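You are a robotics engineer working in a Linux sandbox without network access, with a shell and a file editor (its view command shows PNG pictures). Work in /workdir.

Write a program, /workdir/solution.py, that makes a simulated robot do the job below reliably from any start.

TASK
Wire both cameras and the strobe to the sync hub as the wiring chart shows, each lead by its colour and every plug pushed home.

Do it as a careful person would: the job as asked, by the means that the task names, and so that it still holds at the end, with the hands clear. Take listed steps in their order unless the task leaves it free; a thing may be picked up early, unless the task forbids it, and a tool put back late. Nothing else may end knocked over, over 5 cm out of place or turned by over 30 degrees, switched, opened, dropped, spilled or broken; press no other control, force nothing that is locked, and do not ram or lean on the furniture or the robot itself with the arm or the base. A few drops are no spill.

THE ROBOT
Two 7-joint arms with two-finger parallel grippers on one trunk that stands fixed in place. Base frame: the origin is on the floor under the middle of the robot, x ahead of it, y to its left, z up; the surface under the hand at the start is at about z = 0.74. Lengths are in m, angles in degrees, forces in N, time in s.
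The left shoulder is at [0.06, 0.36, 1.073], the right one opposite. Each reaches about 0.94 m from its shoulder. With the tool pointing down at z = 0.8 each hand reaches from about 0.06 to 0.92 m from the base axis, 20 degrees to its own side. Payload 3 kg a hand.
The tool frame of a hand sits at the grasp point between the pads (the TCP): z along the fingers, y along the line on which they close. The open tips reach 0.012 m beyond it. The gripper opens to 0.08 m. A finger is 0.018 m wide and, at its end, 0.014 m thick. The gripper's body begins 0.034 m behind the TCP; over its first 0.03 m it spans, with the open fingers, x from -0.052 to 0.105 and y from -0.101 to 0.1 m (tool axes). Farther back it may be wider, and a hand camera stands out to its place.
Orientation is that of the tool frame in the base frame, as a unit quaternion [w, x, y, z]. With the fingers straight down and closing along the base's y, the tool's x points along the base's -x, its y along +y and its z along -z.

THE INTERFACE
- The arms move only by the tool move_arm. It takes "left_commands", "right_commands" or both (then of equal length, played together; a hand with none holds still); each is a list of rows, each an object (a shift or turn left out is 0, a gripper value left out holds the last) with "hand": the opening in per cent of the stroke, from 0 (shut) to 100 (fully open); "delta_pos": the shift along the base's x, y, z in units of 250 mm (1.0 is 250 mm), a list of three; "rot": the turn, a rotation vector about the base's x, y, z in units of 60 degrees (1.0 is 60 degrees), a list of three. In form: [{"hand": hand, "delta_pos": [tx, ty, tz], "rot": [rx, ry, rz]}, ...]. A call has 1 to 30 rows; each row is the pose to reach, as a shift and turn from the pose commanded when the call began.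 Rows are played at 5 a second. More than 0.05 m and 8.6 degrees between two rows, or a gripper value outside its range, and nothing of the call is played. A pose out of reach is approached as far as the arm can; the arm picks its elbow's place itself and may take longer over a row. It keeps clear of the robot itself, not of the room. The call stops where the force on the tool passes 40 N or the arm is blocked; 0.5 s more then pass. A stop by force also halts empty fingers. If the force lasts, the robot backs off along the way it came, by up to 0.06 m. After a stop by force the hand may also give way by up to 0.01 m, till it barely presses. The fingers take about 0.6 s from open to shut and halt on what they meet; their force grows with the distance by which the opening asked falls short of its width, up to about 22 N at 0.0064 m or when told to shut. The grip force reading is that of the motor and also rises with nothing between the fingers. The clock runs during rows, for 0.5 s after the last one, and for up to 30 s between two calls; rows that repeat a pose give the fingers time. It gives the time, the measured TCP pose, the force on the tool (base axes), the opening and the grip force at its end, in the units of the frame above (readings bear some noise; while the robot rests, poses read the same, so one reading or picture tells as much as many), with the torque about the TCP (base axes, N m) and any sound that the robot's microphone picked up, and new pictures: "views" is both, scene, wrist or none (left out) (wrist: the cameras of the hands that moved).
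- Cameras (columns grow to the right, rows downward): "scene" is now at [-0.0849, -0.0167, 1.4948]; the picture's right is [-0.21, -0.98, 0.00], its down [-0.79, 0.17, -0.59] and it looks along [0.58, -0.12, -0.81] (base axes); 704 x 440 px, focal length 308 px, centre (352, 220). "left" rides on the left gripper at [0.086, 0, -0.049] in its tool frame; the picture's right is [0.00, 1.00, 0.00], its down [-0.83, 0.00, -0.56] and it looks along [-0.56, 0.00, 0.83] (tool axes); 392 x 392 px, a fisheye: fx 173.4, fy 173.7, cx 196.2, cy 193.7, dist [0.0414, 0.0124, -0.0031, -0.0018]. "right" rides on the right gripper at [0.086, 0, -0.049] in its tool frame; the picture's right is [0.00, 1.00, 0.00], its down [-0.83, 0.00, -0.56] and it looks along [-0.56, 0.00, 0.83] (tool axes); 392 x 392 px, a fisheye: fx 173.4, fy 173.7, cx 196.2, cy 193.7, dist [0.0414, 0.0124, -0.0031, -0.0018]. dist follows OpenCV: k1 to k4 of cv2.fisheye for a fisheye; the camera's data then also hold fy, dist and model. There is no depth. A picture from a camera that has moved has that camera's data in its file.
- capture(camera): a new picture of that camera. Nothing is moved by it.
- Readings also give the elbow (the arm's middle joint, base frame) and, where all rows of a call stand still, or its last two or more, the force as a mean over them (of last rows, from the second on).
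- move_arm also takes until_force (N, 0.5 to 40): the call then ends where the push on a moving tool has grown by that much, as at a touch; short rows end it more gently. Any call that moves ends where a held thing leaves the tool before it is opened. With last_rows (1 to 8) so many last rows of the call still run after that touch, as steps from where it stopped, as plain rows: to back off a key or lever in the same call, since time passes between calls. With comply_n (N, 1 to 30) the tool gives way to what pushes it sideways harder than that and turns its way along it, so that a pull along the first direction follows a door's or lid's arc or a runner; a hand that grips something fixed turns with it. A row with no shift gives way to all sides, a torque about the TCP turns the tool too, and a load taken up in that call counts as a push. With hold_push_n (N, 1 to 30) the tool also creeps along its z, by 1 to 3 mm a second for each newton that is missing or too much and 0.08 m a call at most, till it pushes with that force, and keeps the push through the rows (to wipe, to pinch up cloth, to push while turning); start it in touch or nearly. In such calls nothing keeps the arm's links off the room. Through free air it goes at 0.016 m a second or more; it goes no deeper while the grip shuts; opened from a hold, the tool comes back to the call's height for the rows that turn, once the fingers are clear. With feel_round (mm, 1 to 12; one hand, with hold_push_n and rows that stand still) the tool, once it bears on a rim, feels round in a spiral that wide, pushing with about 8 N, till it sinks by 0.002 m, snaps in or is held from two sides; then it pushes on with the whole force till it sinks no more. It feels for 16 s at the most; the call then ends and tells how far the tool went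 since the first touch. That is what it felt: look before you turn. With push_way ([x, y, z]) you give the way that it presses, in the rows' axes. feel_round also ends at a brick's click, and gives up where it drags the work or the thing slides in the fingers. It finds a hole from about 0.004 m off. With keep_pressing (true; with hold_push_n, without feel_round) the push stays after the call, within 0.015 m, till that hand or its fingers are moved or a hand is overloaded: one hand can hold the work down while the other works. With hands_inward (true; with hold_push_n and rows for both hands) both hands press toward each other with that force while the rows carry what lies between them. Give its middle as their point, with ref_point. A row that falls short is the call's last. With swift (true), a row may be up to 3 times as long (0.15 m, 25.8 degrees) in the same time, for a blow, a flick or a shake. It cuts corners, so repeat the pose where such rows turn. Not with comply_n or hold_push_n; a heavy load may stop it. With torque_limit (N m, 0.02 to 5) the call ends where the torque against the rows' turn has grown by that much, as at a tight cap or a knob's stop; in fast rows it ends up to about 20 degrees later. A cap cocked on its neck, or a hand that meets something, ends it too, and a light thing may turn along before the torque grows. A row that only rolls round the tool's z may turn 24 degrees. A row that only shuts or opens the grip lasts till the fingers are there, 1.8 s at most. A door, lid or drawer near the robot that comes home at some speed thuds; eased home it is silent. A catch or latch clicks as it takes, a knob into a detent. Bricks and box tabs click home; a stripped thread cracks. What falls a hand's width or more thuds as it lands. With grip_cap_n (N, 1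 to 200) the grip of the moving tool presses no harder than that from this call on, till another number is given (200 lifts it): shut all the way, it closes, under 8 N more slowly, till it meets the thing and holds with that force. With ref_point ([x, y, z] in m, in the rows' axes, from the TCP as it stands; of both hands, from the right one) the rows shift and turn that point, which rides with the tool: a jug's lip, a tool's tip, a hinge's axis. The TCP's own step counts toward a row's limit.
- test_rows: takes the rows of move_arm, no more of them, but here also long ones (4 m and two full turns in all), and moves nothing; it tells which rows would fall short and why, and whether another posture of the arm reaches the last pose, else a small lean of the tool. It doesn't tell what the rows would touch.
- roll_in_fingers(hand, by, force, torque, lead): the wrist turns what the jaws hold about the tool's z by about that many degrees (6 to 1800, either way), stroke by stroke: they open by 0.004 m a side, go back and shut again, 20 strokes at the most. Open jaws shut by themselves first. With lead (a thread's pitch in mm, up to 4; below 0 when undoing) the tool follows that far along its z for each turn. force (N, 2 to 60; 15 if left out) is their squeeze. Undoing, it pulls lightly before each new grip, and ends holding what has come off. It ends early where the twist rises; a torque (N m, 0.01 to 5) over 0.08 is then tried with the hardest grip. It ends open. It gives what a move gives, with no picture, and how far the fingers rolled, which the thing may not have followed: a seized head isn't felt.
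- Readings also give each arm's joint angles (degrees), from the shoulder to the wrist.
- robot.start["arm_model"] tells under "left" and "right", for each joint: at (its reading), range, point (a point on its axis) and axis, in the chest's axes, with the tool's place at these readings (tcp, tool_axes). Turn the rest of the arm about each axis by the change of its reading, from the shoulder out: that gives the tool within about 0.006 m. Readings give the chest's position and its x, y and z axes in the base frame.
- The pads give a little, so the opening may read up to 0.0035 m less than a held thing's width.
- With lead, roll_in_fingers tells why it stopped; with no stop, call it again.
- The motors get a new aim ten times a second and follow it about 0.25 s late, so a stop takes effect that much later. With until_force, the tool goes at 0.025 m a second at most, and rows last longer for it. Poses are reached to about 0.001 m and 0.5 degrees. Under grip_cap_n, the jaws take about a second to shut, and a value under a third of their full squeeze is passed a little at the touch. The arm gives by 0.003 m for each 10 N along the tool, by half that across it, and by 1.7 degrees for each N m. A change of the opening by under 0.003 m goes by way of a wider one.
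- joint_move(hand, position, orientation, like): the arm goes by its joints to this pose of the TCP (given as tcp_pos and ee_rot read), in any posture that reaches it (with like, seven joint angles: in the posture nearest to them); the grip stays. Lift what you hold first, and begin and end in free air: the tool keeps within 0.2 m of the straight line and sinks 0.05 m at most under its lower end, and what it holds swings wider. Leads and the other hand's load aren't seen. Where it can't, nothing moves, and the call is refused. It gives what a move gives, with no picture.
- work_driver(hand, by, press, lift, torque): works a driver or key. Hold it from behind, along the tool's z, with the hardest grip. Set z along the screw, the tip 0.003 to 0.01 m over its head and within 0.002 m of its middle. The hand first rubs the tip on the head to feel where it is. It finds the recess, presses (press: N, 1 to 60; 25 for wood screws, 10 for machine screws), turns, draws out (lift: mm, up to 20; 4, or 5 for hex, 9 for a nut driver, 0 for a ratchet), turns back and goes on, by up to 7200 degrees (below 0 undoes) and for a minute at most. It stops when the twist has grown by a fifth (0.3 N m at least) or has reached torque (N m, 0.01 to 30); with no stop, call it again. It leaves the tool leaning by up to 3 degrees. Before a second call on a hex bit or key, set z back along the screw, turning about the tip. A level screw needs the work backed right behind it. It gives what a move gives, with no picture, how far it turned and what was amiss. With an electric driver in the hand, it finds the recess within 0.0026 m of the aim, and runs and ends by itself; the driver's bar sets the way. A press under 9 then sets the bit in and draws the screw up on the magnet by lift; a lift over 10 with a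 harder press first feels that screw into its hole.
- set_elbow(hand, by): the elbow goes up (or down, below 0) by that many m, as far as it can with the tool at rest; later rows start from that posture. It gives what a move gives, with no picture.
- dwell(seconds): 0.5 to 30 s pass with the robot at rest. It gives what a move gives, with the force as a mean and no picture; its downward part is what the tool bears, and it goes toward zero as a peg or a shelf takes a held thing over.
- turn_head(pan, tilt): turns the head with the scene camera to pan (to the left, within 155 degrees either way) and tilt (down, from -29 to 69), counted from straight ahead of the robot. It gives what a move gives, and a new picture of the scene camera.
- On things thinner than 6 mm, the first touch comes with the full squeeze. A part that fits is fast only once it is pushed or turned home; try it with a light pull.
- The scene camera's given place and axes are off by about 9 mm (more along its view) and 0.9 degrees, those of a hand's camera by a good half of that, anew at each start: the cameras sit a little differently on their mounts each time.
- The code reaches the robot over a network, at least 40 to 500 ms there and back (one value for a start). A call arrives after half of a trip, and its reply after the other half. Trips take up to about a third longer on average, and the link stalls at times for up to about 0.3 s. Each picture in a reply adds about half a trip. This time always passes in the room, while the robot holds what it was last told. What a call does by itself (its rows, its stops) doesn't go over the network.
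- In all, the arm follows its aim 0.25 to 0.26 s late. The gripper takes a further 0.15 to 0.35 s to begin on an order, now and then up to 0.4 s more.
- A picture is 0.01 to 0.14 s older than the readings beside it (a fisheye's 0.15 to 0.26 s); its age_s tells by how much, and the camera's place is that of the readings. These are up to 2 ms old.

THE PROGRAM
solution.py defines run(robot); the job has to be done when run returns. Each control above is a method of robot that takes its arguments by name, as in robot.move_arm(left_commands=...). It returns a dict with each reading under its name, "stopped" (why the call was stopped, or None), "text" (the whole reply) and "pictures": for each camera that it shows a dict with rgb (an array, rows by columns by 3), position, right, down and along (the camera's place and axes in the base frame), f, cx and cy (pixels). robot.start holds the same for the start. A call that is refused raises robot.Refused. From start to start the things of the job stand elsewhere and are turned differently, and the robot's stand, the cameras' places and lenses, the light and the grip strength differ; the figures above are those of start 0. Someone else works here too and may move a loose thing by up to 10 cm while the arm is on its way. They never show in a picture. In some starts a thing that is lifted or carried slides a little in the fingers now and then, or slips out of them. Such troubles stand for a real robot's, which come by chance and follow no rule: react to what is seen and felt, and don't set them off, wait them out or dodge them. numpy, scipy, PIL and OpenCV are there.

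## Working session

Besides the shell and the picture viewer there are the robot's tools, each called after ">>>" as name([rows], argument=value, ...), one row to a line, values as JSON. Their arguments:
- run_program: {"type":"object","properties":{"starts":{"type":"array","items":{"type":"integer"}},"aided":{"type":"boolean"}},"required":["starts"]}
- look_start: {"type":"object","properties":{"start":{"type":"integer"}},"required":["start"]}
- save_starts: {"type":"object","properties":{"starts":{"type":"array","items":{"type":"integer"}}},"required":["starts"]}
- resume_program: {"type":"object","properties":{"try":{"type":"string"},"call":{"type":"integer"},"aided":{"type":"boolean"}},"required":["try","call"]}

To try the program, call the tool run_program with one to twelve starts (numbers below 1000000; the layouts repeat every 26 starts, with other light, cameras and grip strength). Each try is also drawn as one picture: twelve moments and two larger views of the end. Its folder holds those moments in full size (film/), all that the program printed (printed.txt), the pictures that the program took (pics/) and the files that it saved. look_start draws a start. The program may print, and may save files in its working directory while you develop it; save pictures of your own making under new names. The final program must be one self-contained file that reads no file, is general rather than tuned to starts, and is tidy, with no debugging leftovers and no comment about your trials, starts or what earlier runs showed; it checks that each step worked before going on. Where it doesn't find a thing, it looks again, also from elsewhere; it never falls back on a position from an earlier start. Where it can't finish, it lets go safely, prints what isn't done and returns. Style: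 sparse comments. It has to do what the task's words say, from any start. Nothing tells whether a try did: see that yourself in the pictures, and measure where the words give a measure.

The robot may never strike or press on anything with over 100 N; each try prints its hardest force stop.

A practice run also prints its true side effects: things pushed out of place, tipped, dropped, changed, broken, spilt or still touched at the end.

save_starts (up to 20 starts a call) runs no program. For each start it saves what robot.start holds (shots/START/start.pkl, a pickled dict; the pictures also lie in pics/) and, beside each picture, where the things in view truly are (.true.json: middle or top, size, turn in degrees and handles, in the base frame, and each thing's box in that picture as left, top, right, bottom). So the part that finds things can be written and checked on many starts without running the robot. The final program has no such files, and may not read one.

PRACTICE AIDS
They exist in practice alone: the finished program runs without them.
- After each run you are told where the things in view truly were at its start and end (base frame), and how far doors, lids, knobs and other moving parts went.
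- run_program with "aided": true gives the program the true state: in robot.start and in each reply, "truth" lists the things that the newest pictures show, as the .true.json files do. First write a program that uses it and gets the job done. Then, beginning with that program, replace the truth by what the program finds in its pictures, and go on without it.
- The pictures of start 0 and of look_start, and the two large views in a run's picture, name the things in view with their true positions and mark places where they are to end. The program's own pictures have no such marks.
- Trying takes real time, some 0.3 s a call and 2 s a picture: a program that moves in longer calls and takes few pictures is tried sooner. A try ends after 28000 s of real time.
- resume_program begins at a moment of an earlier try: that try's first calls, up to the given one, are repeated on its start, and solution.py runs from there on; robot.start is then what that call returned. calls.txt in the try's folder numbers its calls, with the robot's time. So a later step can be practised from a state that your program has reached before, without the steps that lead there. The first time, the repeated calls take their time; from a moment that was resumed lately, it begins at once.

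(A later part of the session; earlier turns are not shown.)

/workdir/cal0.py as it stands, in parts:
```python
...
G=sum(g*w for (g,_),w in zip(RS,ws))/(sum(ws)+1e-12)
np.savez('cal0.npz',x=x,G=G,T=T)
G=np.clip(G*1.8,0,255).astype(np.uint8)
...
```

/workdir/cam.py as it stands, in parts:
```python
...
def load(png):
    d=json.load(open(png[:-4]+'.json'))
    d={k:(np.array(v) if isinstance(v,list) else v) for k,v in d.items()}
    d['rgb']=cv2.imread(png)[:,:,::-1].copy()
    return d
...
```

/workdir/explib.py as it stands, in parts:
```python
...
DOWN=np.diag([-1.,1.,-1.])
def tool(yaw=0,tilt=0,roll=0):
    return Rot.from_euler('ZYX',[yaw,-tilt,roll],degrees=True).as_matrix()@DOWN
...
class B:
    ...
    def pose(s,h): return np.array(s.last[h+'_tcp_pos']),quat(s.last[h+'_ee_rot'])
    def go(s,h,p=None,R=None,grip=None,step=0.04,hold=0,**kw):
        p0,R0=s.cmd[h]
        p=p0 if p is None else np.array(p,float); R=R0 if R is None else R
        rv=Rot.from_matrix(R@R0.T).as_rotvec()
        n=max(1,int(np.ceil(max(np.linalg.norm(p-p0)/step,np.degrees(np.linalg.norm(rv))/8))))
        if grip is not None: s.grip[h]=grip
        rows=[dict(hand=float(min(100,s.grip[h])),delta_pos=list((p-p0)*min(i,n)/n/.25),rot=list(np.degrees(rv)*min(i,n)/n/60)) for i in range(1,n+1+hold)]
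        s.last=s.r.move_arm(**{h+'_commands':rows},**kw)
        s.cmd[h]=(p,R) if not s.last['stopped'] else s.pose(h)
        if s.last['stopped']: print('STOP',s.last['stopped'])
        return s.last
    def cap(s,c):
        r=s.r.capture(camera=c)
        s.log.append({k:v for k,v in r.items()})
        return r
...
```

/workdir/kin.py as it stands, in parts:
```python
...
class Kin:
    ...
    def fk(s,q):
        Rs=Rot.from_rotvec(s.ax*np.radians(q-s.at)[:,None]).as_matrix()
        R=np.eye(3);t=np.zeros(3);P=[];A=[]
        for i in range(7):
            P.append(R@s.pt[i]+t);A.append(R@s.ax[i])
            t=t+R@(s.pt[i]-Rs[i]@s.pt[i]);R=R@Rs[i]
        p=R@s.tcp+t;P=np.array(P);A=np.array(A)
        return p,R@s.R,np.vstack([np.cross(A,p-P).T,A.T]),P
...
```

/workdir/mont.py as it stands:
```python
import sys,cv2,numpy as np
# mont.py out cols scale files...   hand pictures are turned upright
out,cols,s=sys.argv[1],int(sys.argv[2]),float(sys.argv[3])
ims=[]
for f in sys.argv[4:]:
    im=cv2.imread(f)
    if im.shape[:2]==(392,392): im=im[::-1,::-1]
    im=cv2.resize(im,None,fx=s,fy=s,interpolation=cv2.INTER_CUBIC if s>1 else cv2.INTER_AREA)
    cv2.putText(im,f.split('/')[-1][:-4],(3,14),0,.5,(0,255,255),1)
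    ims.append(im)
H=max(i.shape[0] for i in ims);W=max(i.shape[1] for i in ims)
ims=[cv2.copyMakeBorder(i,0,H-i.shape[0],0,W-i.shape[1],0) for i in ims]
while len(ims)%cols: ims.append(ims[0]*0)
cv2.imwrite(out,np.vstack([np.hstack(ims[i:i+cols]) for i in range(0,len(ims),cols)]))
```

View /workdir/v/a.png

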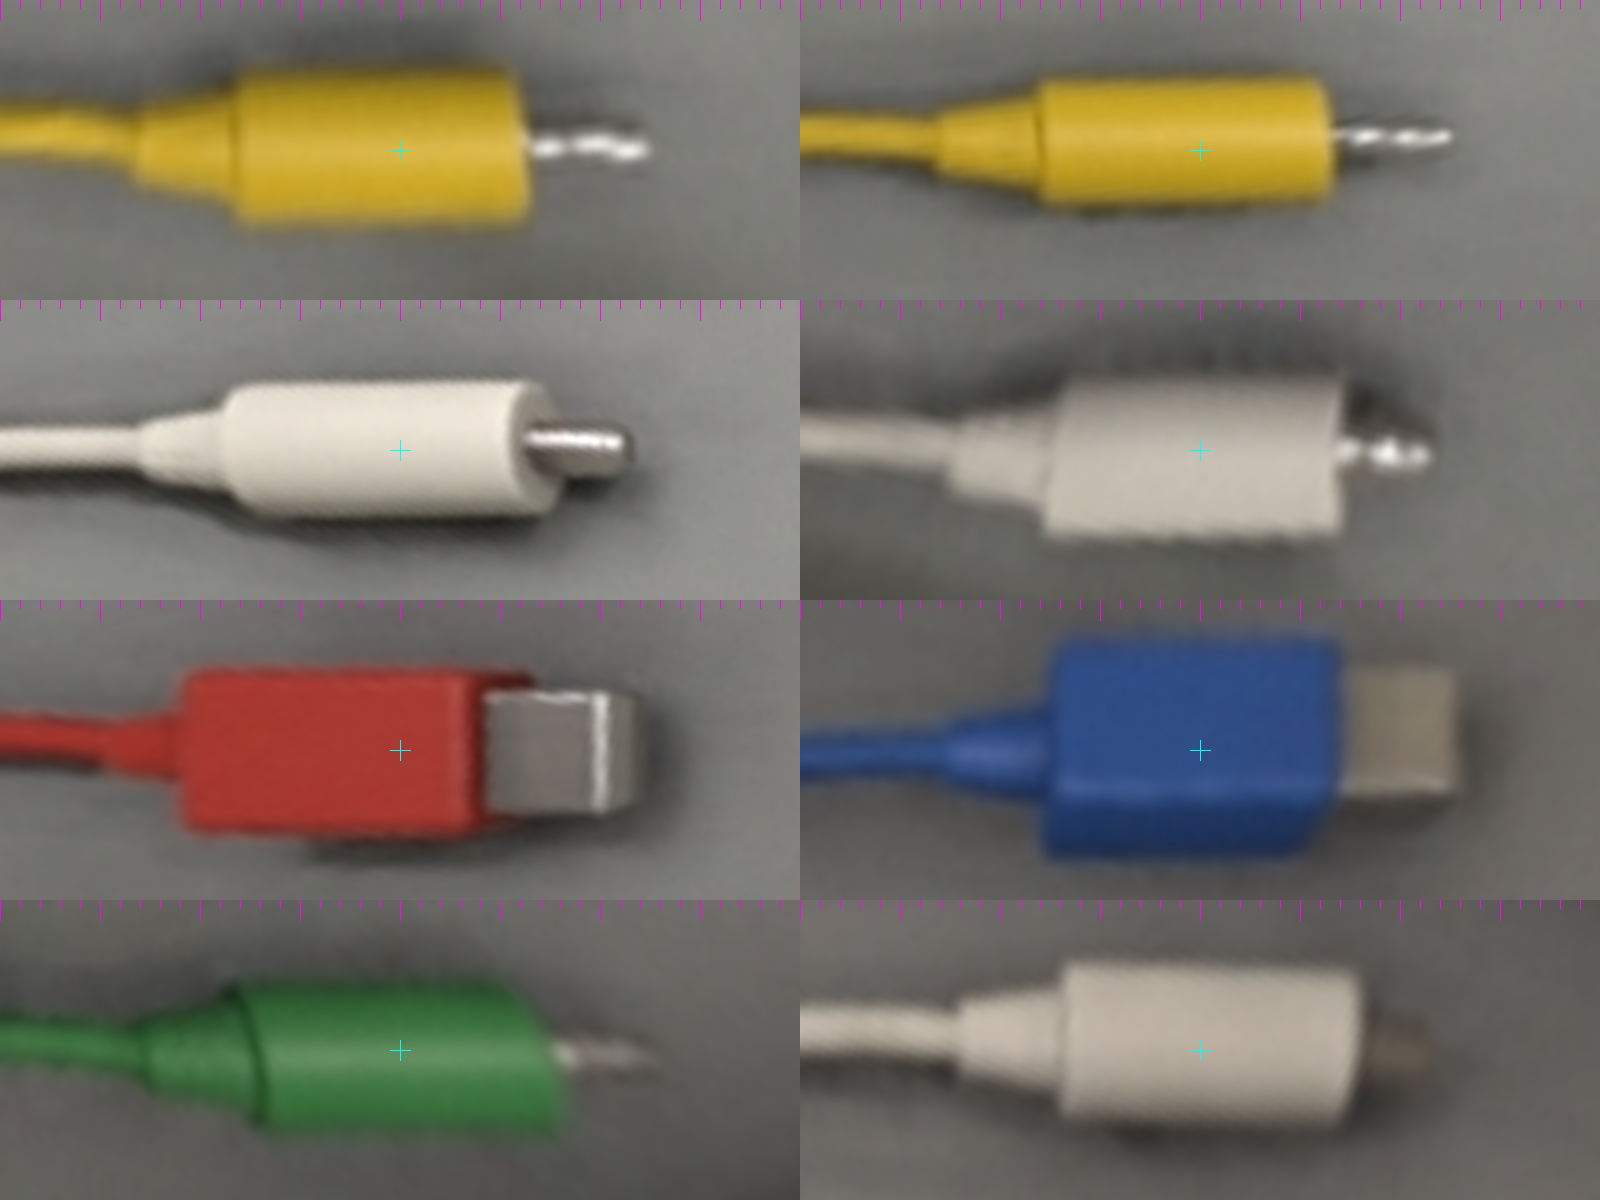

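```bash
cd /workdir; cat > exp2.py <<'E'
PIN=dict(red=.012,blue=.012,yellow=.013,green=.013,white=.009)
U=dict(red=(-.237,-.09),yellow=(-.193,-.045),white=(0,.195),blue=(.045,.293),green=(.09,.337))
def held(heading,tilt=8): return tool(heading+180,-tilt)
def J(b,h): return np.round(b.last[h+'_joint angles']).astype(int).tolist()
def plugs(r,col):
    o=[]
    for t in r['truth']:
        if t['name']==col+' plug':
            a=np.radians(t['yaw']+90);e=np.radians(t['tilt']-90);d=np.array([np.cos(a)*np.cos(e),np.sin(a)*np.cos(e),np.sin(e)])
            o.append((np.array(t['centre'])+d*(.01-PIN[col])/2,d,t))
    return o
def show(b,h,tag,col=None):
    r=b.last; s=''
    if col:
        for c,d,t in plugs(r,col): s+=f" | {t['centre']} y{t['yaw']} t{t['tilt']} {t['foot_top_z']}"
    snd=[l for l in r['text'].split('\n') if not l.startswith(('left','right','chest','head','clock','truth'))]
    print(tag,r['clock'],r[h+'_tcp_pos'],'F',r[h+'_force'],'T',r[h+'_torque'],'op',r[h+'_opening'],J(b,h),s,[x[:230] for x in snd])
def job(b,h,col,c,d,sock,off=(0,0),turn=None,back=.003):
    hd=np.degrees(np.arctan2(d[1],d[0])) if turn is None else turn
    y0=Rot.from_matrix(b.cmd[h][1]@DOWN).as_euler('ZYX',degrees=True)[0]
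    g=c-back*d;g[2]=c[2]+.0075
    mid=90 if h=='right' else -90
    b.go(h,g+[0,0,.15],tool(mid,0),grip=45)
    b.go(h,g+[0,0,.05],held(hd),hold=1,views='wrist');show(b,h,'pre',col)
    b.go(h,g,step=.02,hold=1,views='wrist');show(b,h,'down',col)
    b.go(h,grip=0,hold=2,views='wrist');show(b,h,'shut',col)
    rel=held(hd).T@(c-b.pose(h)[0]); 
    b.go(h,g+[0,0,.05],step=.02,hold=1,views='wrist');show(b,h,'up',col)
    R=held(0);home=sock-[.0145,0,0]-R@rel+[0,off[0],off[1]]
    b.go(h,(g+home)/2+[-.03,0,.05],held(hd/2),step=.025)
    b.go(h,home-[PIN[col]+.03,0,0],R,step=.025,hold=2,views='both');show(b,h,'front',col)
    b.go(h,home-[PIN[col]+.003,0,0],hold=2,views='wrist');show(b,h,'near',col)
    b.go(h,home+[.003,0,0],step=.002,until_force=6,views='wrist');show(b,h,'touch',col);print('  short',home[0]-b.pose(h)[0][0])
    b.go(h,hold=4,hold_push_n=15,push_way=[1,0,0],feel_round=4,views='wrist');show(b,h,'feel',col);print('  short',home[0]-b.pose(h)[0][0])
    b.cmd[h]=b.pose(h)
    b.go(h,b.cmd[h][0]-[.003,0,0],step=.001,until_force=3);show(b,h,'pull',col)
    b.go(h,grip=40,hold=2,views='wrist');show(b,h,'open',col)
    b.go(h,b.cmd[h][0]+[-.01,0,.1],views='both');show(b,h,'away',col)
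def park(b,h):
    s=1 if h=='left' else -1
    b.go(h,b.cmd[h][0]*[1,1,0]+[0,0,.95]);b.go(h,[.5,.5*s,1.0],tool(-90*s,0))
def run(robot):
    b=B(robot)
    park(b,'left');park(b,'right')
    def S(col,i): return np.array([.5446,-.0519-U[col][i],.78])
    for col,hs in (('yellow',('left','right')),('red',('left','right'))):
        P=sorted(plugs(b.cap('scene'),col),key=lambda p:-p[0][1])
        job(b,hs[0],col,*P[0][:2],S(col,0));park(b,hs[0])
        P=sorted(plugs(b.cap('scene'),col),key=lambda p:p[0][2])
        job(b,hs[1],col,*P[0][:2],S(col,1),off=(.002,.001));park(b,hs[1])
    b.cap('scene')
E
sed -i "s/        if s.last\['stopped'\]: print('STOP',s.last\['stopped'\])//" explib.py
cat explib.py exp2.py > solution.py
```

```text
(no output)
```

>>> run_program(starts=[0], aided=true)

```text
start 0: the program ran to its end; ended at 152 s after 69 calls; force stops 4, the hardest at 40 N; side effects: none; picture: runs/006_start0/film.png
truly, at the start (base frame, m): red lead middle [0.305, -0.132, 0.743]; red plug middle [0.294, 0.041, 0.747], turned 4.0 degrees; red plug middle [0.316, -0.305, 0.747], turned -176.0 degrees; green lead middle [0.434, -0.247, 0.744]; green plug middle [0.507, -0.057, 0.746], turned -22.0 degrees; green plug middle [0.382, -0.443, 0.746], turned 165.0 degrees; white lead middle [0.421, -0.067, 0.744]; white plug middle [0.371, 0.112, 0.746], turned 16.0 degrees; white plug middle [0.496, -0.236, 0.747], turned -147.0 degrees; blue lead middle [0.451, -0.217, 0.743]; blue plug middle [0.421, -0.02, 0.747], turned -9.0 degrees; blue plug middle [0.497, -0.415, 0.747], turned -174.0 degrees; yellow lead middle [0.441, 0.007, 0.744]; yellow plug middle [0.464, 0.179, 0.746], turned -6.0 degrees; yellow plug middle [0.387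, -0.157, 0.746], turned 151.0 degrees; wiring chart middle [0.749, -0.148, 0.873], turned -90.0 degrees
truly, at the end (base frame, m): red lead middle [0.444, 0.109, 0.767]; red plug middle [0.532, 0.185, 0.78], turned -90.0 degrees; red plug middle [0.532, 0.038, 0.78], turned -90.0 degrees; green lead middle [0.434, -0.247, 0.744]; green plug middle [0.507, -0.057, 0.746], turned -22.0 degrees; green plug middle [0.382, -0.443, 0.746], turned 165.0 degrees; white lead middle [0.42, -0.067, 0.744]; white plug middle [0.37, 0.112, 0.747], turned 16.0 degrees; white plug middle [0.495, -0.236, 0.747], turned -148.0 degrees; blue lead middle [0.451, -0.217, 0.743]; blue plug middle [0.421, -0.02, 0.747], turned -9.0 degrees; blue plug middle [0.497, -0.415, 0.747], turned -174.0 degrees; yellow lead middle [0.441, 0.007, 0.744]; yellow plug middle [0.465, 0.179, 0.746], turned -6.0 degrees; yellow plug middle [0.388, -0.157, 0.747], turned 152.0 degrees; ring light middle [0.515, 0.425, 0.747], turned 90.0 degrees
, 0.798] y156.0 t91 [0.79, 0.805] ['stops so far: 4, the hardest at 40 N']
front 133.5 [0.4848, 0.041, 0.7884] F [0.2, 0.3, 0.9] T [-0.01, 0.0, 0.01] op 0.0156 [-3, 46, 46, 118, -65, 39, -92]  | [0.532, 0.185, 0.78] y-90.0 t89 [0.773, 0.788] | [0.49, 0.041, 0.782] y-91.0 t91 [0.774, 0.789] ['stops so far: 4, the hardest at 40 N']
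near 134.9 [0.5122, 0.0407, 0.7889] F [-0.2, 0.7, 0.0] T [-0.01, 0.0, -0.01] op 0.0156 [-3, 48, 46, 113, -64, 40, -97]  | [0.532, 0.185, 0.78] y-90.0 t89 [0.773, 0.788] | [0.517, 0.041, 0.782] y-90.0 t91 [0.775, 0.789] ['stops so far: 4, the hardest at 40 N']
touch 136.5 [0.5146, 0.0405, 0.7884] F [-0.2, -0.2, -0.2] T [-0.02, 0.03, -0.03] op 0.0156 [-3, 48, 46, 113, -63, 40, -97]  | [0.532, 0.185, 0.78] y-90.0 t89 [0.773, 0.788] | [0.519, 0.04, 0.781] y-90.0 t91 [0.774, 0.789] ['stops so far: 4, the hardest at 40 N', "stopped in row 5 (right hand): the force on the tool changed by as much as was asked; the commanded pose now lies on the row's line, as far along as the tool got"]
  short 0.011587530496039666
feel 143.1 [0.5277, 0.0384, 0.7875] F [-1.6, 0.1, 0.5] T [0.05, -0.04, 0.01] op 0.0156 [-3, 49, 45, 111, -62, 41, -99]  | [0.532, 0.185, 0.78] y-90.0 t89 [0.773, 0.788] | [0.532, 0.038, 0.78] y-90.0 t89 [0.773, 0.788] ['the right tool went since the first touch: [0.0129, -0.0028, -0.001]', 'heard: snap', 'stops so far: 4, the hardest at 40 N', 'stopped in row 5 (right hand): it sank and bears again, or is held from two sides; the commanded pose is now the measured one']
  short -0.0015124695039603342
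pull 144.6 [0.5277, 0.0384, 0.7875] F [0.7, -0.2, 0.2] T [0.01, -0.08, 0.02] op 0.0156 [-3, 49, 45, 111, -62, 41, -99]  | [0.532, 0.185, 0.78] y-90.0 t89 [0.773, 0.788] | [0.532, 0.038, 0.78] y-90.0 t89 [0.773, 0.788] ['stops so far: 4, the hardest at 40 N', "stopped in row 4 (right hand): the force on the tool changed by as much as was asked; the commanded pose now lies on the row's line, as far along as the tool got"]
open 146.2 [0.5277, 0.0384, 0.7874] F [0.8, -1.0, -0.7] T [0.03, 0.01, -0.01] op 0.0324 [-3, 49, 45, 111, -62, 41, -99]  | [0.532, 0.185, 0.78] y-90.0 t89 [0.773, 0.788] | [0.532, 0.038, 0.78] y-90.0 t89 [0.773, 0.788] ['stops so far: 4, the hardest at 40 N']
away 147.5 [0.519, 0.0385, 0.8864] F [0.7, -0.3, -0.8] T [0.03, 0.02, -0.05] op 0.0324 [-10, 38, 55, 116, -51, 46, -105]  | [0.532, 0.185, 0.78] y-90.0 t89 [0.773, 0.788] | [0.532, 0.038, 0.78] y-90.0 t89 [0.773, 0.788] ['stops so far: 4, the hardest at 40 N']
```

```bash
cd /workdir; head -c 11000 runs/006*/printed.txt
```

```text
pre 12.8 [0.4641, 0.1743, 0.8041] F [0.5, 0.0, 0.4] T [-0.03, -0.01, 0.0] op 0.0357 [42, 17, -16, 145, -8, 21, -61]  | [0.464, 0.179, 0.746] y-6.0 t90 [0.738, 0.754] | [0.387, -0.157, 0.746] y151.0 t88 [0.737, 0.756] []
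down 13.9 [0.4647, 0.173, 0.7923] F [-0.3, 0.4, 0.0] T [0.0, -0.01, 0.0] op 0.0357 [42, 19, -15, 145, -7, 19, -61]  | [0.464, 0.179, 0.746] y-6.0 t90 [0.738, 0.754] | [0.387, -0.157, 0.746] y151.0 t88 [0.737, 0.756] ['stops so far: 1, the hardest at 40 N', 'stopped in row 3 (left hand): the force on the tool passed its limit at 40 N (the readings are from after the stop); the commanded pose is now the measured one']
shut 15.6 [0.4647, 0.173, 0.7924] F [-0.4, -0.5, 0.6] T [-0.04, 0.01, 0.0] op 0.0 [42, 19, -15, 145, -7, 20, -61]  | [0.464, 0.179, 0.746] y-6.0 t90 [0.738, 0.754] | [0.387, -0.157, 0.746] y151.0 t88 [0.737, 0.756] ['stops so far: 1, the hardest at 40 N']
up 16.6 [0.4624, 0.1753, 0.8034] F [0.1, 0.3, -0.5] T [-0.02, 0.01, 0.01] op 0.0 [42, 17, -16, 146, -8, 21, -61]  | [0.464, 0.179, 0.746] y-6.0 t90 [0.738, 0.754] | [0.387, -0.157, 0.746] y151.0 t88 [0.737, 0.756] ['stops so far: 1, the hardest at 40 N']
front 20.7 [0.4822, 0.1402, 0.8262] F [-0.1, 0.4, -0.5] T [0.0, 0.07, 0.0] op 0.0 [24, 15, 2, 146, -18, 13, -137]  | [0.464, 0.179, 0.746] y-6.0 t90 [0.738, 0.754] | [0.387, -0.157, 0.746] y151.0 t88 [0.737, 0.756] ['stops so far: 1, the hardest at 40 N']
near 22.0 [0.509, 0.1401, 0.8263] F [0.3, -0.4, -0.4] T [0.01, 0.02, 0.0] op 0.0 [24, 17, 0, 142, -14, 14, -141]  | [0.464, 0.179, 0.746] y-6.0 t90 [0.738, 0.754] | [0.387, -0.157, 0.746] y151.0 t88 [0.737, 0.756] ['stops so far: 1, the hardest at 40 N']
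touch 24.7 [0.5284, 0.1398, 0.8264] F [0.0, -0.4, 0.1] T [-0.03, -0.01, 0.01] op 0.0 [23, 19, 1, 138, -14, 16, -143]  | [0.464, 0.179, 0.746] y-6.0 t90 [0.738, 0.754] | [0.387, -0.157, 0.746] y151.0 t88 [0.737, 0.756] ['stops so far: 1, the hardest at 40 N']
  short -0.002693961447922222
feel 35.9 [0.5343, 0.1382, 0.8321] F [-0.5, -0.1, 1.0] T [0.0, -0.01, -0.01] op 0.0141 [23, 19, 2, 136, -15, 18, -142]  | [0.464, 0.179, 0.746] y-6.0 t90 [0.738, 0.754] | [0.387, -0.157, 0.746] y151.0 t88 [0.737, 0.756] ['the left tool went since the first touch: [0.0, -0.0018, 0.0055]', 'stops so far: 2, the hardest at 40 N', 'stopped in row 5 (left hand): the force on the tool passed its limit at 40 N (the readings are from after the stop); the commanded pose is now the measured one']
  short -0.008593961447922238
pull 37.4 [0.5325, 0.1386, 0.8313] F [0.1, -0.1, 0.9] T [0.0, -0.03, 0.01] op 0.0 [23, 19, 1, 137, -16, 18, -141]  | [0.464, 0.179, 0.746] y-6.0 t90 [0.738, 0.754] | [0.387, -0.157, 0.746] y151.0 t88 [0.737, 0.756] ['stops so far: 2, the hardest at 40 N']
open 39.0 [0.5324, 0.1386, 0.8313] F [-0.5, -0.5, -0.7] T [0.0, 0.01, 0.02] op 0.0317 [23, 19, 1, 137, -16, 18, -141]  | [0.464, 0.179, 0.746] y-6.0 t90 [0.738, 0.754] | [0.387, -0.157, 0.746] y151.0 t88 [0.737, 0.756] ['stops so far: 2, the hardest at 40 N']
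away 40.3 [0.5221, 0.1386, 0.9328] F [-0.4, 0.1, 0.3] T [-0.01, 0.03, -0.01] op 0.0317 [21, 4, 6, 139, -9, 31, -146]  | [0.464, 0.179, 0.746] y-6.0 t90 [0.738, 0.754] | [0.387, -0.157, 0.746] y151.0 t88 [0.737, 0.756] ['stops so far: 2, the hardest at 40 N']
pre 53.8 [0.4627, 0.1744, 0.8038] F [-0.1, -0.3, 0.8] T [0.03, 0.0, 0.02] op 0.0363 [11, 53, 45, 101, -49, 40, -184]  | [0.464, 0.179, 0.746] y-6.0 t90 [0.738, 0.754] | [0.387, -0.157, 0.746] y151.0 t88 [0.737, 0.756] ['stops so far: 2, the hardest at 40 N']
down 54.9 [0.4628, 0.1747, 0.7932] F [0.2, 0.2, 0.0] T [-0.02, -0.04, 0.02] op 0.0363 [12, 54, 44, 100, -50, 39, -183]  | [0.464, 0.179, 0.746] y-6.0 t90 [0.738, 0.754] | [0.387, -0.157, 0.746] y151.0 t88 [0.737, 0.756] ['stops so far: 3, the hardest at 40 N', 'stopped in row 3 (right hand): the force on the tool passed its limit at 40 N (the readings are from after the stop); the commanded pose is now the measured one']
shut 56.6 [0.4629, 0.1746, 0.7932] F [0.6, 0.3, -0.4] T [0.02, 0.01, 0.01] op 0.0 [12, 54, 44, 100, -50, 39, -184]  | [0.464, 0.179, 0.746] y-6.0 t90 [0.738, 0.754] | [0.387, -0.157, 0.746] y151.0 t88 [0.737, 0.756] ['stops so far: 3, the hardest at 40 N']
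up 57.6 [0.4636, 0.1744, 0.8037] F [-0.3, -0.2, -0.3] T [-0.03, 0.0, 0.0] op 0.0 [11, 54, 45, 101, -49, 40, -184]  | [0.464, 0.179, 0.746] y-6.0 t90 [0.738, 0.754] | [0.387, -0.157, 0.746] y151.0 t88 [0.737, 0.756] ['stops so far: 3, the hardest at 40 N']
front 61.7 [0.4849, -0.0036, 0.8278] F [1.1, -0.5, -0.5] T [0.0, -0.04, 0.0] op 0.0 [9, 27, 29, 128, -41, 27, -108]  | [0.464, 0.179, 0.746] y-6.0 t90 [0.738, 0.754] | [0.387, -0.157, 0.746] y151.0 t88 [0.737, 0.756] ['stops so far: 3, the hardest at 40 N']
near 63.0 [0.5115, -0.0043, 0.8274] F [-0.3, -0.2, -0.4] T [-0.02, -0.01, 0.02] op 0.0 [8, 30, 29, 124, -41, 29, -111]  | [0.464, 0.179, 0.746] y-6.0 t90 [0.738, 0.754] | [0.387, -0.157, 0.746] y151.0 t88 [0.737, 0.756] ['stops so far: 3, the hardest at 40 N']
touch 65.7 [0.5302, -0.0046, 0.8282] F [-0.8, 0.1, -0.1] T [0.0, -0.01, 0.01] op 0.0 [7, 31, 29, 121, -40, 30, -113]  | [0.464, 0.179, 0.746] y-6.0 t90 [0.738, 0.754] | [0.387, -0.157, 0.746] y151.0 t88 [0.737, 0.756] ['stops so far: 3, the hardest at 40 N']
  short -0.003090877649214785
feel 77.8 [0.5344, -0.009, 0.8327] F [-0.6, -1.3, -0.8] T [0.03, -0.06, 0.0] op 0.0094 [6, 31, 30, 121, -39, 30, -115]  | [0.464, 0.179, 0.746] y-6.0 t90 [0.738, 0.754] | [0.387, -0.157, 0.746] y151.0 t88 [0.737, 0.756] ['the right tool went since the first touch: [-0.0001, -0.0046, 0.0046]', 'stops so far: 4, the hardest at 40 N', 'stopped in row 5 (right hand): the force on the tool passed its limit at 40 N (the readings are from after the stop); the commanded pose is now the measured one']
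  short -0.0072908776492147664
pull 79.2 [0.5321, -0.0083, 0.8324] F [0.1, 0.4, 1.0] T [-0.01, 0.02, 0.01] op 0.0 [6, 31, 30, 122, -39, 29, -114]  | [0.464, 0.179, 0.746] y-6.0 t90 [0.738, 0.754] | [0.387, -0.157, 0.746] y151.0 t88 [0.737, 0.756] ['stops so far: 4, the hardest at 40 N']
open 80.8 [0.5321, -0.0083, 0.8324] F [0.1, -0.4, -0.2] T [0.02, -0.04, 0.0] op 0.0318 [6, 31, 30, 122, -39, 29, -114]  | [0.464, 0.179, 0.746] y-6.0 t90 [0.738, 0.754] | [0.387, -0.157, 0.746] y151.0 t88 [0.737, 0.756] ['stops so far: 4, the hardest at 40 N']
away 82.1 [0.5222, -0.009, 0.9324] F [1.3, -0.6, -0.3] T [0.01, 0.05, 0.03] op 0.0318 [-2, 18, 40, 124, -26, 38, -124]  | [0.464, 0.179, 0.746] y-6.0 t90 [0.738, 0.754] | [0.387, -0.157, 0.746] y151.0 t88 [0.737, 0.756] ['stops so far: 4, the hardest at 40 N']
pre 91.1 [0.2944, 0.0391, 0.8037] F [0.5, 0.2, 0.3] T [0.03, 0.0, -0.02] op 0.0359 [26, 14, 25, 150, -24, 26, -12]  | [0.294, 0.041, 0.747] y4.0 t90 [0.74, 0.754] | [0.316, -0.305, 0.747] y-176.0 t90 [0.74, 0.754] ['stops so far: 4, the hardest at 40 N']
down 92.5 [0.2949, 0.0388, 0.7534] F [0.5, 0.7, 3.0] T [-0.01, -0.05, 0.01] op 0.0359 [32, 24, 17, 147, -35, 20, -4]  | [0.294, 0.041, 0.747] y4.0 t90 [0.74, 0.754] | [0.316, -0.305, 0.747] y-176.0 t90 [0.74, 0.754] ['stops so far: 4, the hardest at 40 N']
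shut 94.2 [0.2944, 0.0375, 0.7535] F [0.3, 0.0, -0.9] T [0.01, 0.01, 0.02] op 0.0156 [32, 24, 17, 147, -35, 21, -4]  | [0.294, 0.042, 0.747] y4.0 t90 [0.74, 0.754] | [0.316, -0.305, 0.747] y-176.0 t90 [0.74, 0.754] ['stops so far: 4, the hardest at 40 N']
up 95.7 [0.2938, 0.0384, 0.8042] F [0.2, -0.4, 0.5] T [0.01, 0.02, -0.02] op 0.0156 [26, 14, 25, 150, -24, 26, -12]  | [0.294, 0.042, 0.798] y4.0 t90 [0.791, 0.805] | [0.315, -0.298, 0.747] y-177.0 t90 [0.74, 0.754] ['stops so far: 4, the hardest at 40 N']
front 99.8 [0.4849, 0.1863, 0.7862] F [-0.1, 1.2, -0.3] T [-0.01, 0.02, 0.02] op 0.0156 [-4, 23, 19, 144, -54, 11, -115]  | [0.489, 0.186, 0.78] y-89.0 t90 [0.773, 0.787] | [0.31, -0.069, 0.747] y168.0 t90 [0.74, 0.754] ['stops so far: 4, the hardest at 40 N']
near 101.1 [0.5124, 0.1864, 0.7861] F [-0.3, 0.7, 0.2] T [0.0, 0.03, -0.02] op 0.0156 [-6, 25, 21, 139, -51, 14, -119]  | [0.516, 0.186, 0.78] y-89.0 t90 [0.773, 0.787] | [0.313, -0.059, 0.747] y159.0 t90 [0.74, 0.754] ['stops so far: 4, the hardest at 40 N']
touch 103.4 [0.5228, 0.1852, 0.7867] F [1.3, -1.4, -0.5] T [0.03, -0.01, 0.0] op 0.0156 [-7, 26, 21, 138, -50, 14, -120]  | [0.527, 0.185, 0.78] y-89.0 t90 [0.773, 0.787] | [0.315, -0.054, 0.747] y158.0 t90 [0.74, 0.754] ['stops so far: 4, the hardest at 40 N', "stopped in row 8 (left hand): the force on the tool changed by as much as was asked; the commanded pose now lies on the row's line, as far along as the tool got"]
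  short 0.00478062323459294
feel 110.4 [0.5285, 0.1851, 0.7869] F [5.5, -1.5, -1.4] T [0.0, -0.05, -0.06] op 0.0156 [-8, 27, 22, 136, -48, 17, -122]  | [0.532, 0.185, 0.78] y-90.0 t89 [0.773, 0.788] | [0.316, -0.051, 0.747] y157.0 t90 [0.74, 0.754] ['the left tool went since the first touch: [0.0055, -0.0002, 0.0004]', 'heard: snap', 'stops so far: 4, the hardest at 40 N', 'stopped in row 5 (left hand): it sank and bears again, or is held from two sides; the commanded pose is now the measured one']
  short -0.0009193767654069873
pull 111.6 [0.5283, 0.1851, 0.7869] F [-0.8, 0.0, 0.8] T [0.0, -0.04, -0.01] op 0.0156 [-8, 27, 23, 136, -48, 17, -122]  | [0.532, 0.185, 0.78] y-90.0 t89 [0.773, 0.788] | [0.316, -0.051, 0.747] y157.0 t90 [0.74, 0.754] ['stops so far: 4, the hardest at 40 N', "stopped in row 3 (left hand): the force on the tool changed by as much as was asked; the commanded pose now lies on the row's line, as far along as the tool got"]
open 113.2 [0.5283, 0.1851, 0.7869] F [0.1, 0.0, 0.0] T [-0.01, -0.05, -0.03] op 0.0327 [-8, 27, 23, 136, -48, 17, -122]  | [0.532, 0.185, 0.78] y-90.0 t89 [0.773, 0.788] | [0.316, -0.051, 0.747] y157.0 t90 [0.74, 0.754] ['stops so far: 4, the hardest at 40 N']
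away 114.6 [0.5181, 0.1843, 0.8873] F [0.5, -0.5, -0.9] T [0.01, -0.02, -0.01] op 0.0327 [-22, 9, 41, 143, -23, 25, -141]  | [0.532, 0.185, 0.78] y-90.0 t89 [0.773, 0.788] | [0.316, -0.051, 0.747] y157.0 t90 [0.74, 0.754] ['stops so far: 4, the hardest at 40 N']
pre 124.0 [0.3181, -0.0469, 0.8055] F [-0.4, -1.0, -0.4] T [0.03, 0.01, 0.01] op 0.0361 [0, 20, 45, 148, -35, 31, 10]  | [0.532, 0.185, 0.78] y-90.0 t89 [0.773, 0.788] | [0.316, -0.051, 0.747] y157.0 t90 [0.74, 0.754] ['stops so far: 4, the hardest at 40 N']
down 125.4 [0.3175, -0.0464, 0.7542] F [0.7, -0.4, 0.4] T [0.04, 0.02, -0.02] op 0.0361 [9, 29, 34, 144, -48, 27, 19]  | [0.532, 0.185, 0.78] y-90.0 t89 [0.773, 0.788] | [0.316, -0.051, 0.747] y157.0 t90 [0.74, 0.754] ['stops so far: 4, the hardest at 40 N']
shut 127.1 [0.3175, -0.0463, 0.7543] F [0.1, -0.9, 0.3] T [-0.01, 0.0, 0.02] op 0.0156 [9, 29, 34, 144, -48, 27, 19]  | [0.532, 0.185, 0.78] y-90.0 t89 [0.773, 0.788] | [0.316, -0.051, 0.747] y156.0 t91 [0.74, 0.755] ['stops so far: 4, the hardest at 40 N']
up 128.6 [0.3177, -0.046, 0.8045] F [0.5, -0.3, 1.1] T [-0.01, 0.01, 0.01] op 0.0156 [1, 20, 45, 148, -35, 30, 10]  | [0.532, 0.185, 0.78] y-90.0 t89 [0.773, 0.788] | [0.316, -0.051, 0.798] y156.0 t91 [0.79
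```

```bash
cd /workdir; ls runs/006_start0/pics/*.png | tr '\n' ' ' | sed 's#runs/006_start0/pics/##g'; cd runs/006_start0/pics; python3 /workdir/mont.py /workdir/v/a.png 4 1 $(ls *left.png | tail -12);
```

```text
000_left.png 000_right.png 000_scene.png 006_scene.png 008_left.png 009_left.png 010_left.png 012_left.png 014_left.png 014_scene.png 015_left.png 016_left.png 017_left.png 020_left.png 021_left.png 021_scene.png 024_scene.png 026_right.png 028_right.png 029_right.png 030_right.png 033_right.png 033_scene.png 034_right.png 035_right.png 036_right.png 039_right.png 040_right.png 040_scene.png 043_scene.png 045_left.png 046_left.png 048_left.png 049_left.png 051_left.png 051_scene.png 052_left.png 053_left.png 054_left.png 057_left.png 058_left.png 058_scene.png 061_scene.png 063_right.png 064_right.png 066_right.png 067_right.png 069_right.png 069_scene.png 070_right.png 071_right.png 072_right.png 075_right.png 076_right.png 076_scene.png 079_scene.png 
```

View /workdir/v/a.png

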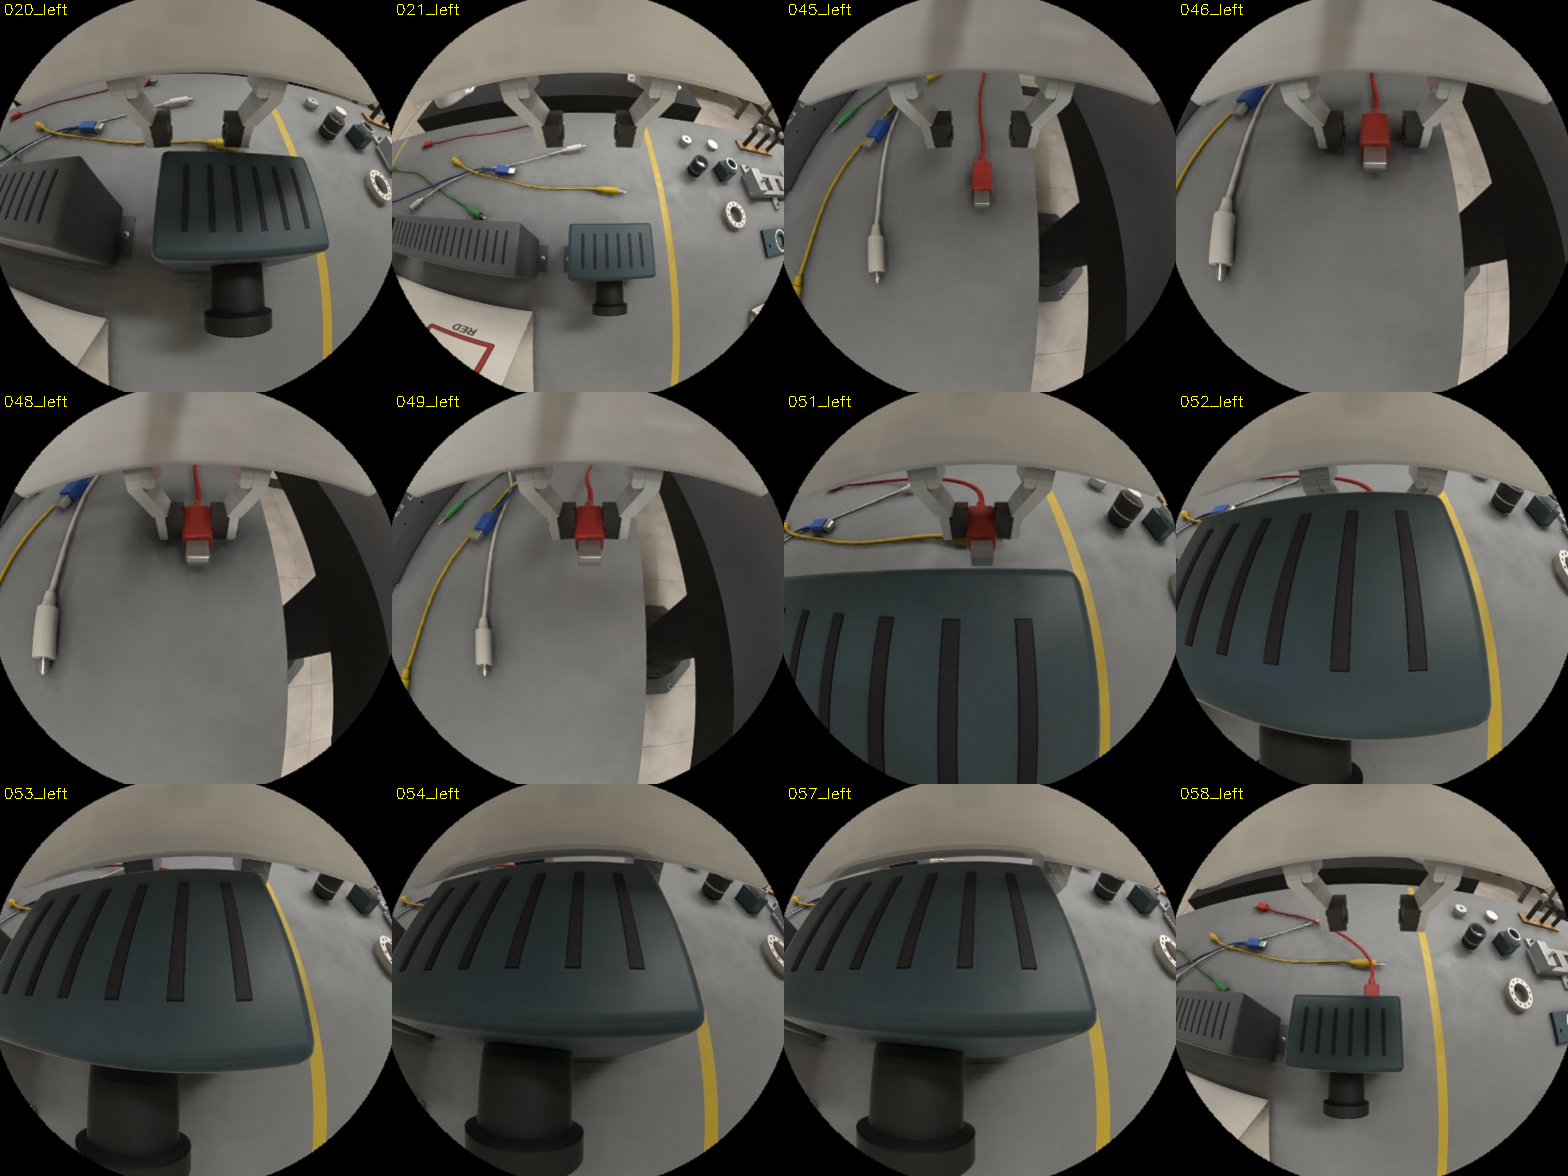

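View /workdir/runs/006_start0/film.png

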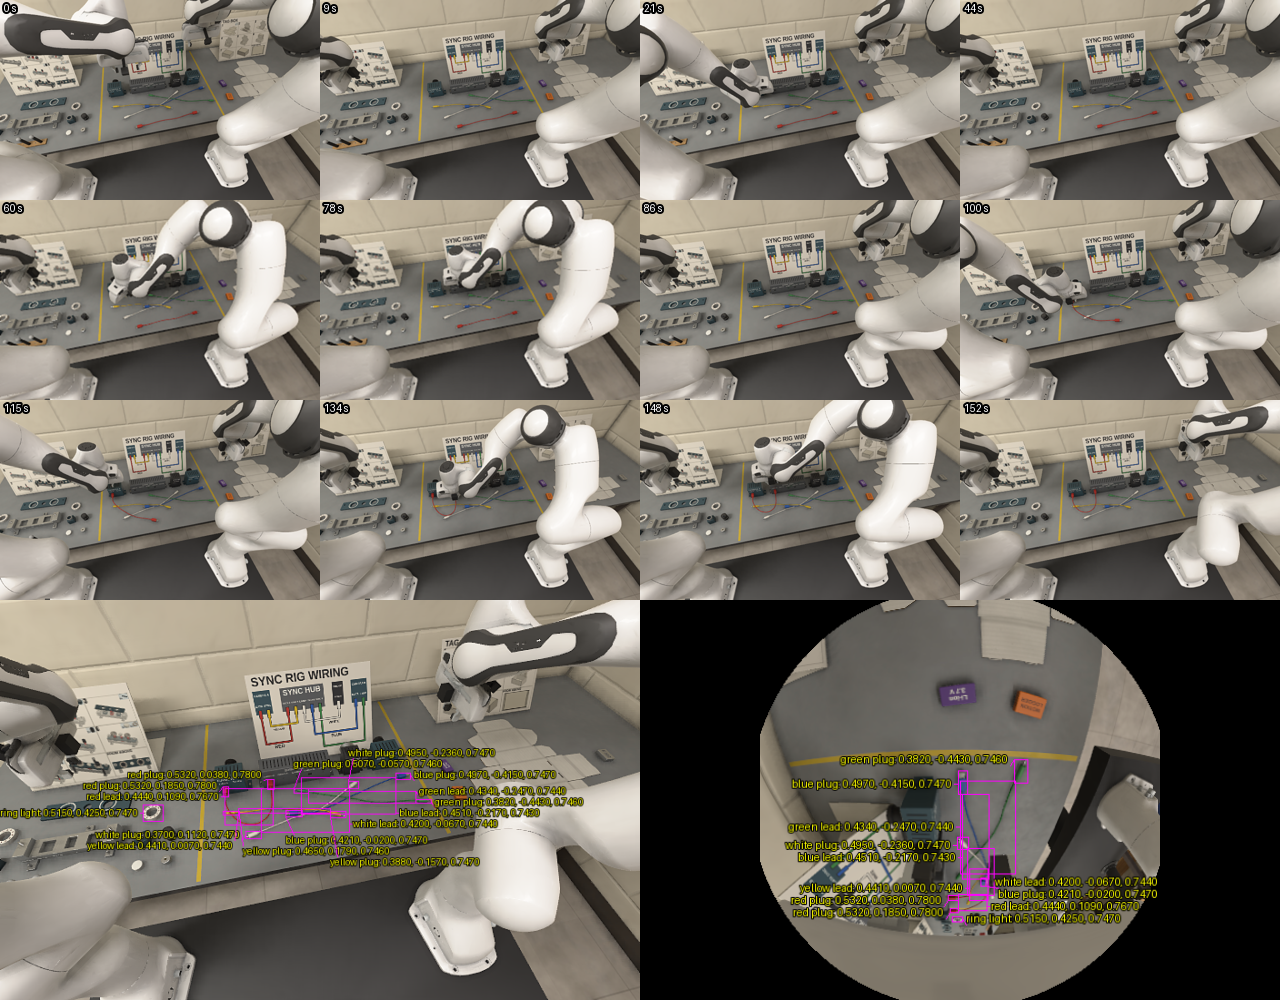

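```bash
cd /workdir; cat > ikid.py <<'E'
from kin import *
import re
np.set_printoptions(precision=0,suppress=True,linewidth=150)
st=pickle.load(open('shots/0/start.pkl','rb'))
K={h:Kin(st,h) for h in('left','right')}
def held(h,t=8): return tool(h+180,-t)
def sim(k,q,way,W=np.ones(7),gain=0,qn=None):
    q=np.array(q,float);p0,R0,_,_=k.fk(q)
    for p,R in way:
        p=np.array(p);rv=Rot.from_matrix(R@R0.T).as_rotvec();n=max(3,int(max(np.linalg.norm(p-p0)/.015,np.linalg.norm(rv)/.07)))
        for i in range(1,n+1):
            pp=p0+(p-p0)*i/n;RR=Rot.from_rotvec(rv*i/n).as_matrix()@R0
            for _ in range(2):
                a,B,J,_p=k.fk(q);e=np.r_[pp-a,Rot.from_matrix(RR@B.T).as_rotvec()]
                Jw=J*W;q+=np.degrees(W*(Jw.T@np.linalg.solve(Jw@Jw.T+1e-5*np.eye(6),e)))
        p0,R0=p,R
    return q
C=[('right',[0,20,45,148,-35,31,10],[([0.3175,-0.0464,0.7542],held(-113))],[9,29,34,144,-48,27,19]),
('right',[1,20,45,148,-35,30,10],[([.392,-.003,.82],held(-56)),([0.4848,0.041,0.7884],held(0))],[-3,46,46,118,-65,39,-92]),
('left',[26,14,25,150,-24,26,-12],[([.38,.11,.82],held(47)),([0.4849,0.1863,0.7862],held(0))],[-4,23,19,144,-54,11,-115]),
('left',[-8,27,23,136,-48,17,-122],[([0.5181,0.1843,0.8873],held(0))],[-22,9,41,143,-23,25,-141]),
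('right',[-3,49,45,111,-62,41,-99],[([0.519,0.0385,0.8864],held(0))],[-10,38,55,116,-51,46,-105]),
('right',[-1,9,0,150,1,13,-2],[([.52,-.22,.85],tool(0,8)),([.52,-.08,.85],tool(0,8)),([.52,.05,.85],tool(0,8))],[39,28,3,117,-14,30,53]),
('right',[11,54,45,101,-49,40,-184],[([.46,.085,.85],held(42)),([0.4849,-0.0036,0.8278],held(0))],[9,27,29,128,-41,27,-108]),
('right',[40,13,-8,136,-6,31,91],[([.5,-.1,.87],tool(55,5))],[18,12,12,138,-1,25,-25]),
]
for h,q,way,t in C: print(sim(K[h],q,way),np.array(t))
E
python3 ikid.py
```

```text
[  8.  29.  35. 144. -47.  27.  19.] [  9  29  34 144 -48  27  19]
[ -3.  46.  46. 117. -65.  39. -92.] [ -3  46  46 118 -65  39 -92]
[  -5.   23.   19.  144.  -53.   11. -115.] [  -4   23   19  144  -54   11 -115]
[ -23.    9.   42.  144.  -23.   23. -141.] [ -22    9   41  143  -23   25 -141]
[ -11.   38.   55.  116.  -52.   47. -104.] [ -10   38   55  116  -51   46 -105]
[ 39.  28.   3. 117. -14.  30.  53.] [ 39  28   3 117 -14  30  53]
[   8.   27.   30.  128.  -41.   27. -109.] [   9   27   29  128  -41   27 -108]
[ 18.  12.  11. 139.  -1.  25. -25.] [ 18  12  12 138  -1  25 -25]
```

```bash
cd /workdir; cat > t1.py <<'E'
import numpy as np,cv2
G=np.load('cal0.npz')['G'].astype(np.float32)
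S=.0004
WORDS=[("CAMERA A",-215,36,73.6,10),("DATA",-237,20,27.8,8),("SYNC",-193,20,28.8,8),("SYNC HUB",0,36,72.6,10),("DATA A",-90,20,35,7.2),("SYNC A",-45,20,35,7),("LAMP",0,20,30,8),("DATA B",45,20,35,7.2),("SYNC B",90,20,35,7),("STROBE",195,36,48.8,9),("POWER",195,20,34.8,7.2),("CAMERA B",315,36,73,10),("DATA",293,20,27.8,8),("SYNC",337,20,28.8,8)]
def crop(t,th):
    c=np.zeros((160,900),np.uint8);cv2.putText(c,t,(30,120),0,4,255,th,cv2.LINE_AA);x,y,w,h=cv2.boundingRect(c);return c[y:y+h,x:x+w]
ADV=dict(M=833,W=944,O=778,L=611,T=611,E=667,P=667,S=667,Y=667)
def word(t,w,h,mode,th):
    if mode==0: ink=crop(t,th)
    else:
        parts=[]
        for ch in t:
            if ch==' ': parts.append(np.zeros((100,30),np.uint8));continue
            a=ADV.get(ch,722)//7;gap=1 if ch in 'ATYW' else 6
            parts.append(np.pad(cv2.resize(crop(ch,th),(a-2*gap,100),interpolation=cv2.INTER_AREA),((0,0),(gap,gap))))
        ink=np.hstack(parts);x,y,ww,hh=cv2.boundingRect(ink);ink=ink[:,x:x+ww]
    H,W=ink.shape;n=int(w/2/.4)+8;m=int(h/2/.4)+8
    ink=cv2.GaussianBlur(ink.astype(np.float32),(0,0),2,borderType=cv2.BORDER_CONSTANT)
    J,I=np.meshgrid(np.arange(-n,n+1),np.arange(-m,m+1))
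    return cv2.GaussianBlur(cv2.remap(ink,((W-1)/2+J*.4/w*W).astype('f'),((H-1)/2+I*.4/h*H).astype('f'),cv2.INTER_LINEAR),(0,0),1.8)
# socket centres
for u,z in [(-237,0),(-193,0),(-90,0),(-45,0),(0,0),(45,0),(90,0),(195,0),(293,0),(337,0)]:
    T=np.zeros((41,61),np.float32)
    if u in(-237,-90,45,293): T[9:32,13:48]=1;T[11:30,15:46]=-1
    else: cv2.circle(T,(30,20),9 if u in(0,195) else 7,1,-1);cv2.circle(T,(30,20),7 if u in(0,195) else 5,-1,-1)
    T=cv2.GaussianBlur(T,(0,0),1.5)
    j=int((u+292.3)/.4);i=113
    c=cv2.matchTemplate(G[i-26:i+27,j-36:j+37],T,cv2.TM_CCOEFF_NORMED);y,x=np.unravel_index(c.argmax(),c.shape)
    dx=.5*(c[y,x-1]-c[y,x+1])/(c[y,x-1]+c[y,x+1]-2*c[y,x]);dy=.5*(c[y-1,x]-c[y+1,x])/(c[y-1,x]+c[y+1,x]-2*c[y,x])
    print(u,round(float((j+x-6+dx)*.4-290-u),2),round(float(50-(i+y-6+dy)*.4),2))
Gb=cv2.GaussianBlur(G,(0,0),1.)
for mode,th in((0,14),(1,14)):
  o=[]
  for t,u,z,w,h in WORDS:
    T=word(t,w,h,mode,th);m,n=T.shape[0]//2,T.shape[1]//2
    P=cv2.copyMakeBorder(Gb,20,20,20,20,cv2.BORDER_REPLICATE);j=int((u+292.3)/.4);i=int((45.3-z)/.4)
    c=cv2.matchTemplate(P[20+i-m-8:20+i+m+9,20+j-n-8:20+j+n+9],T,cv2.TM_CCOEFF_NORMED);y,x=np.unravel_index(c.argmax(),c.shape)
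    dx=.5*(c[y,x-1]-c[y,x+1])/(c[y,x-1]+c[y,x+1]-2*c[y,x]);dy=.5*(c[y-1,x]-c[y+1,x])/(c[y-1,x]+c[y+1,x]-2*c[y,x])
    o.append('%s %.2f %.2f %.2f'%(t,c.max(),(j+x-8+dx)*.4-292.3-u,45.3-(i+y-8+dy)*.4-z))
  print(mode,o)
E
python3 t1.py
```

```text
-237 2.29 4.7
-193 2.36 4.78
-90 2.13 4.88
-45 2.14 4.83
0 2.22 4.8
45 2.23 4.92
90 2.32 4.98
195 2.37 5.05
293 2.05 4.98
337 2.06 4.8
0 ['CAMERA A 0.78 1.47 0.03', 'DATA 0.97 0.19 0.10', 'SYNC 0.97 0.04 0.42', 'SYNC HUB 0.69 -0.17 0.19', 'DATA A 0.87 0.82 0.45', 'SYNC A 0.90 0.39 0.47', 'LAMP 0.95 0.48 0.51', 'DATA B 0.85 0.63 0.48', 'SYNC B 0.88 0.25 0.53', 'STROBE 0.95 0.02 0.34', 'POWER 0.96 -0.16 0.53', 'CAMERA B 0.76 1.13 0.22', 'DATA 0.97 -0.03 0.37', 'SYNC 0.96 -0.33 0.43']
1 ['CAMERA A 0.94 0.19 0.03', 'DATA 0.96 0.23 0.13', 'SYNC 0.97 -0.00 0.41', 'SYNC HUB 0.89 -0.39 0.16', 'DATA A 0.94 0.01 0.46', 'SYNC A 0.97 -0.11 0.46', 'LAMP 0.95 -0.10 0.55', 'DATA B 0.92 -0.32 0.48', 'SYNC B 0.96 -0.35 0.51', 'STROBE 0.95 -0.05 0.35', 'POWER 0.96 -0.06 0.53', 'CAMERA B 0.93 -0.48 0.21', 'DATA 0.95 0.01 0.41', 'SYNC 0.96 -0.36 0.42']
```

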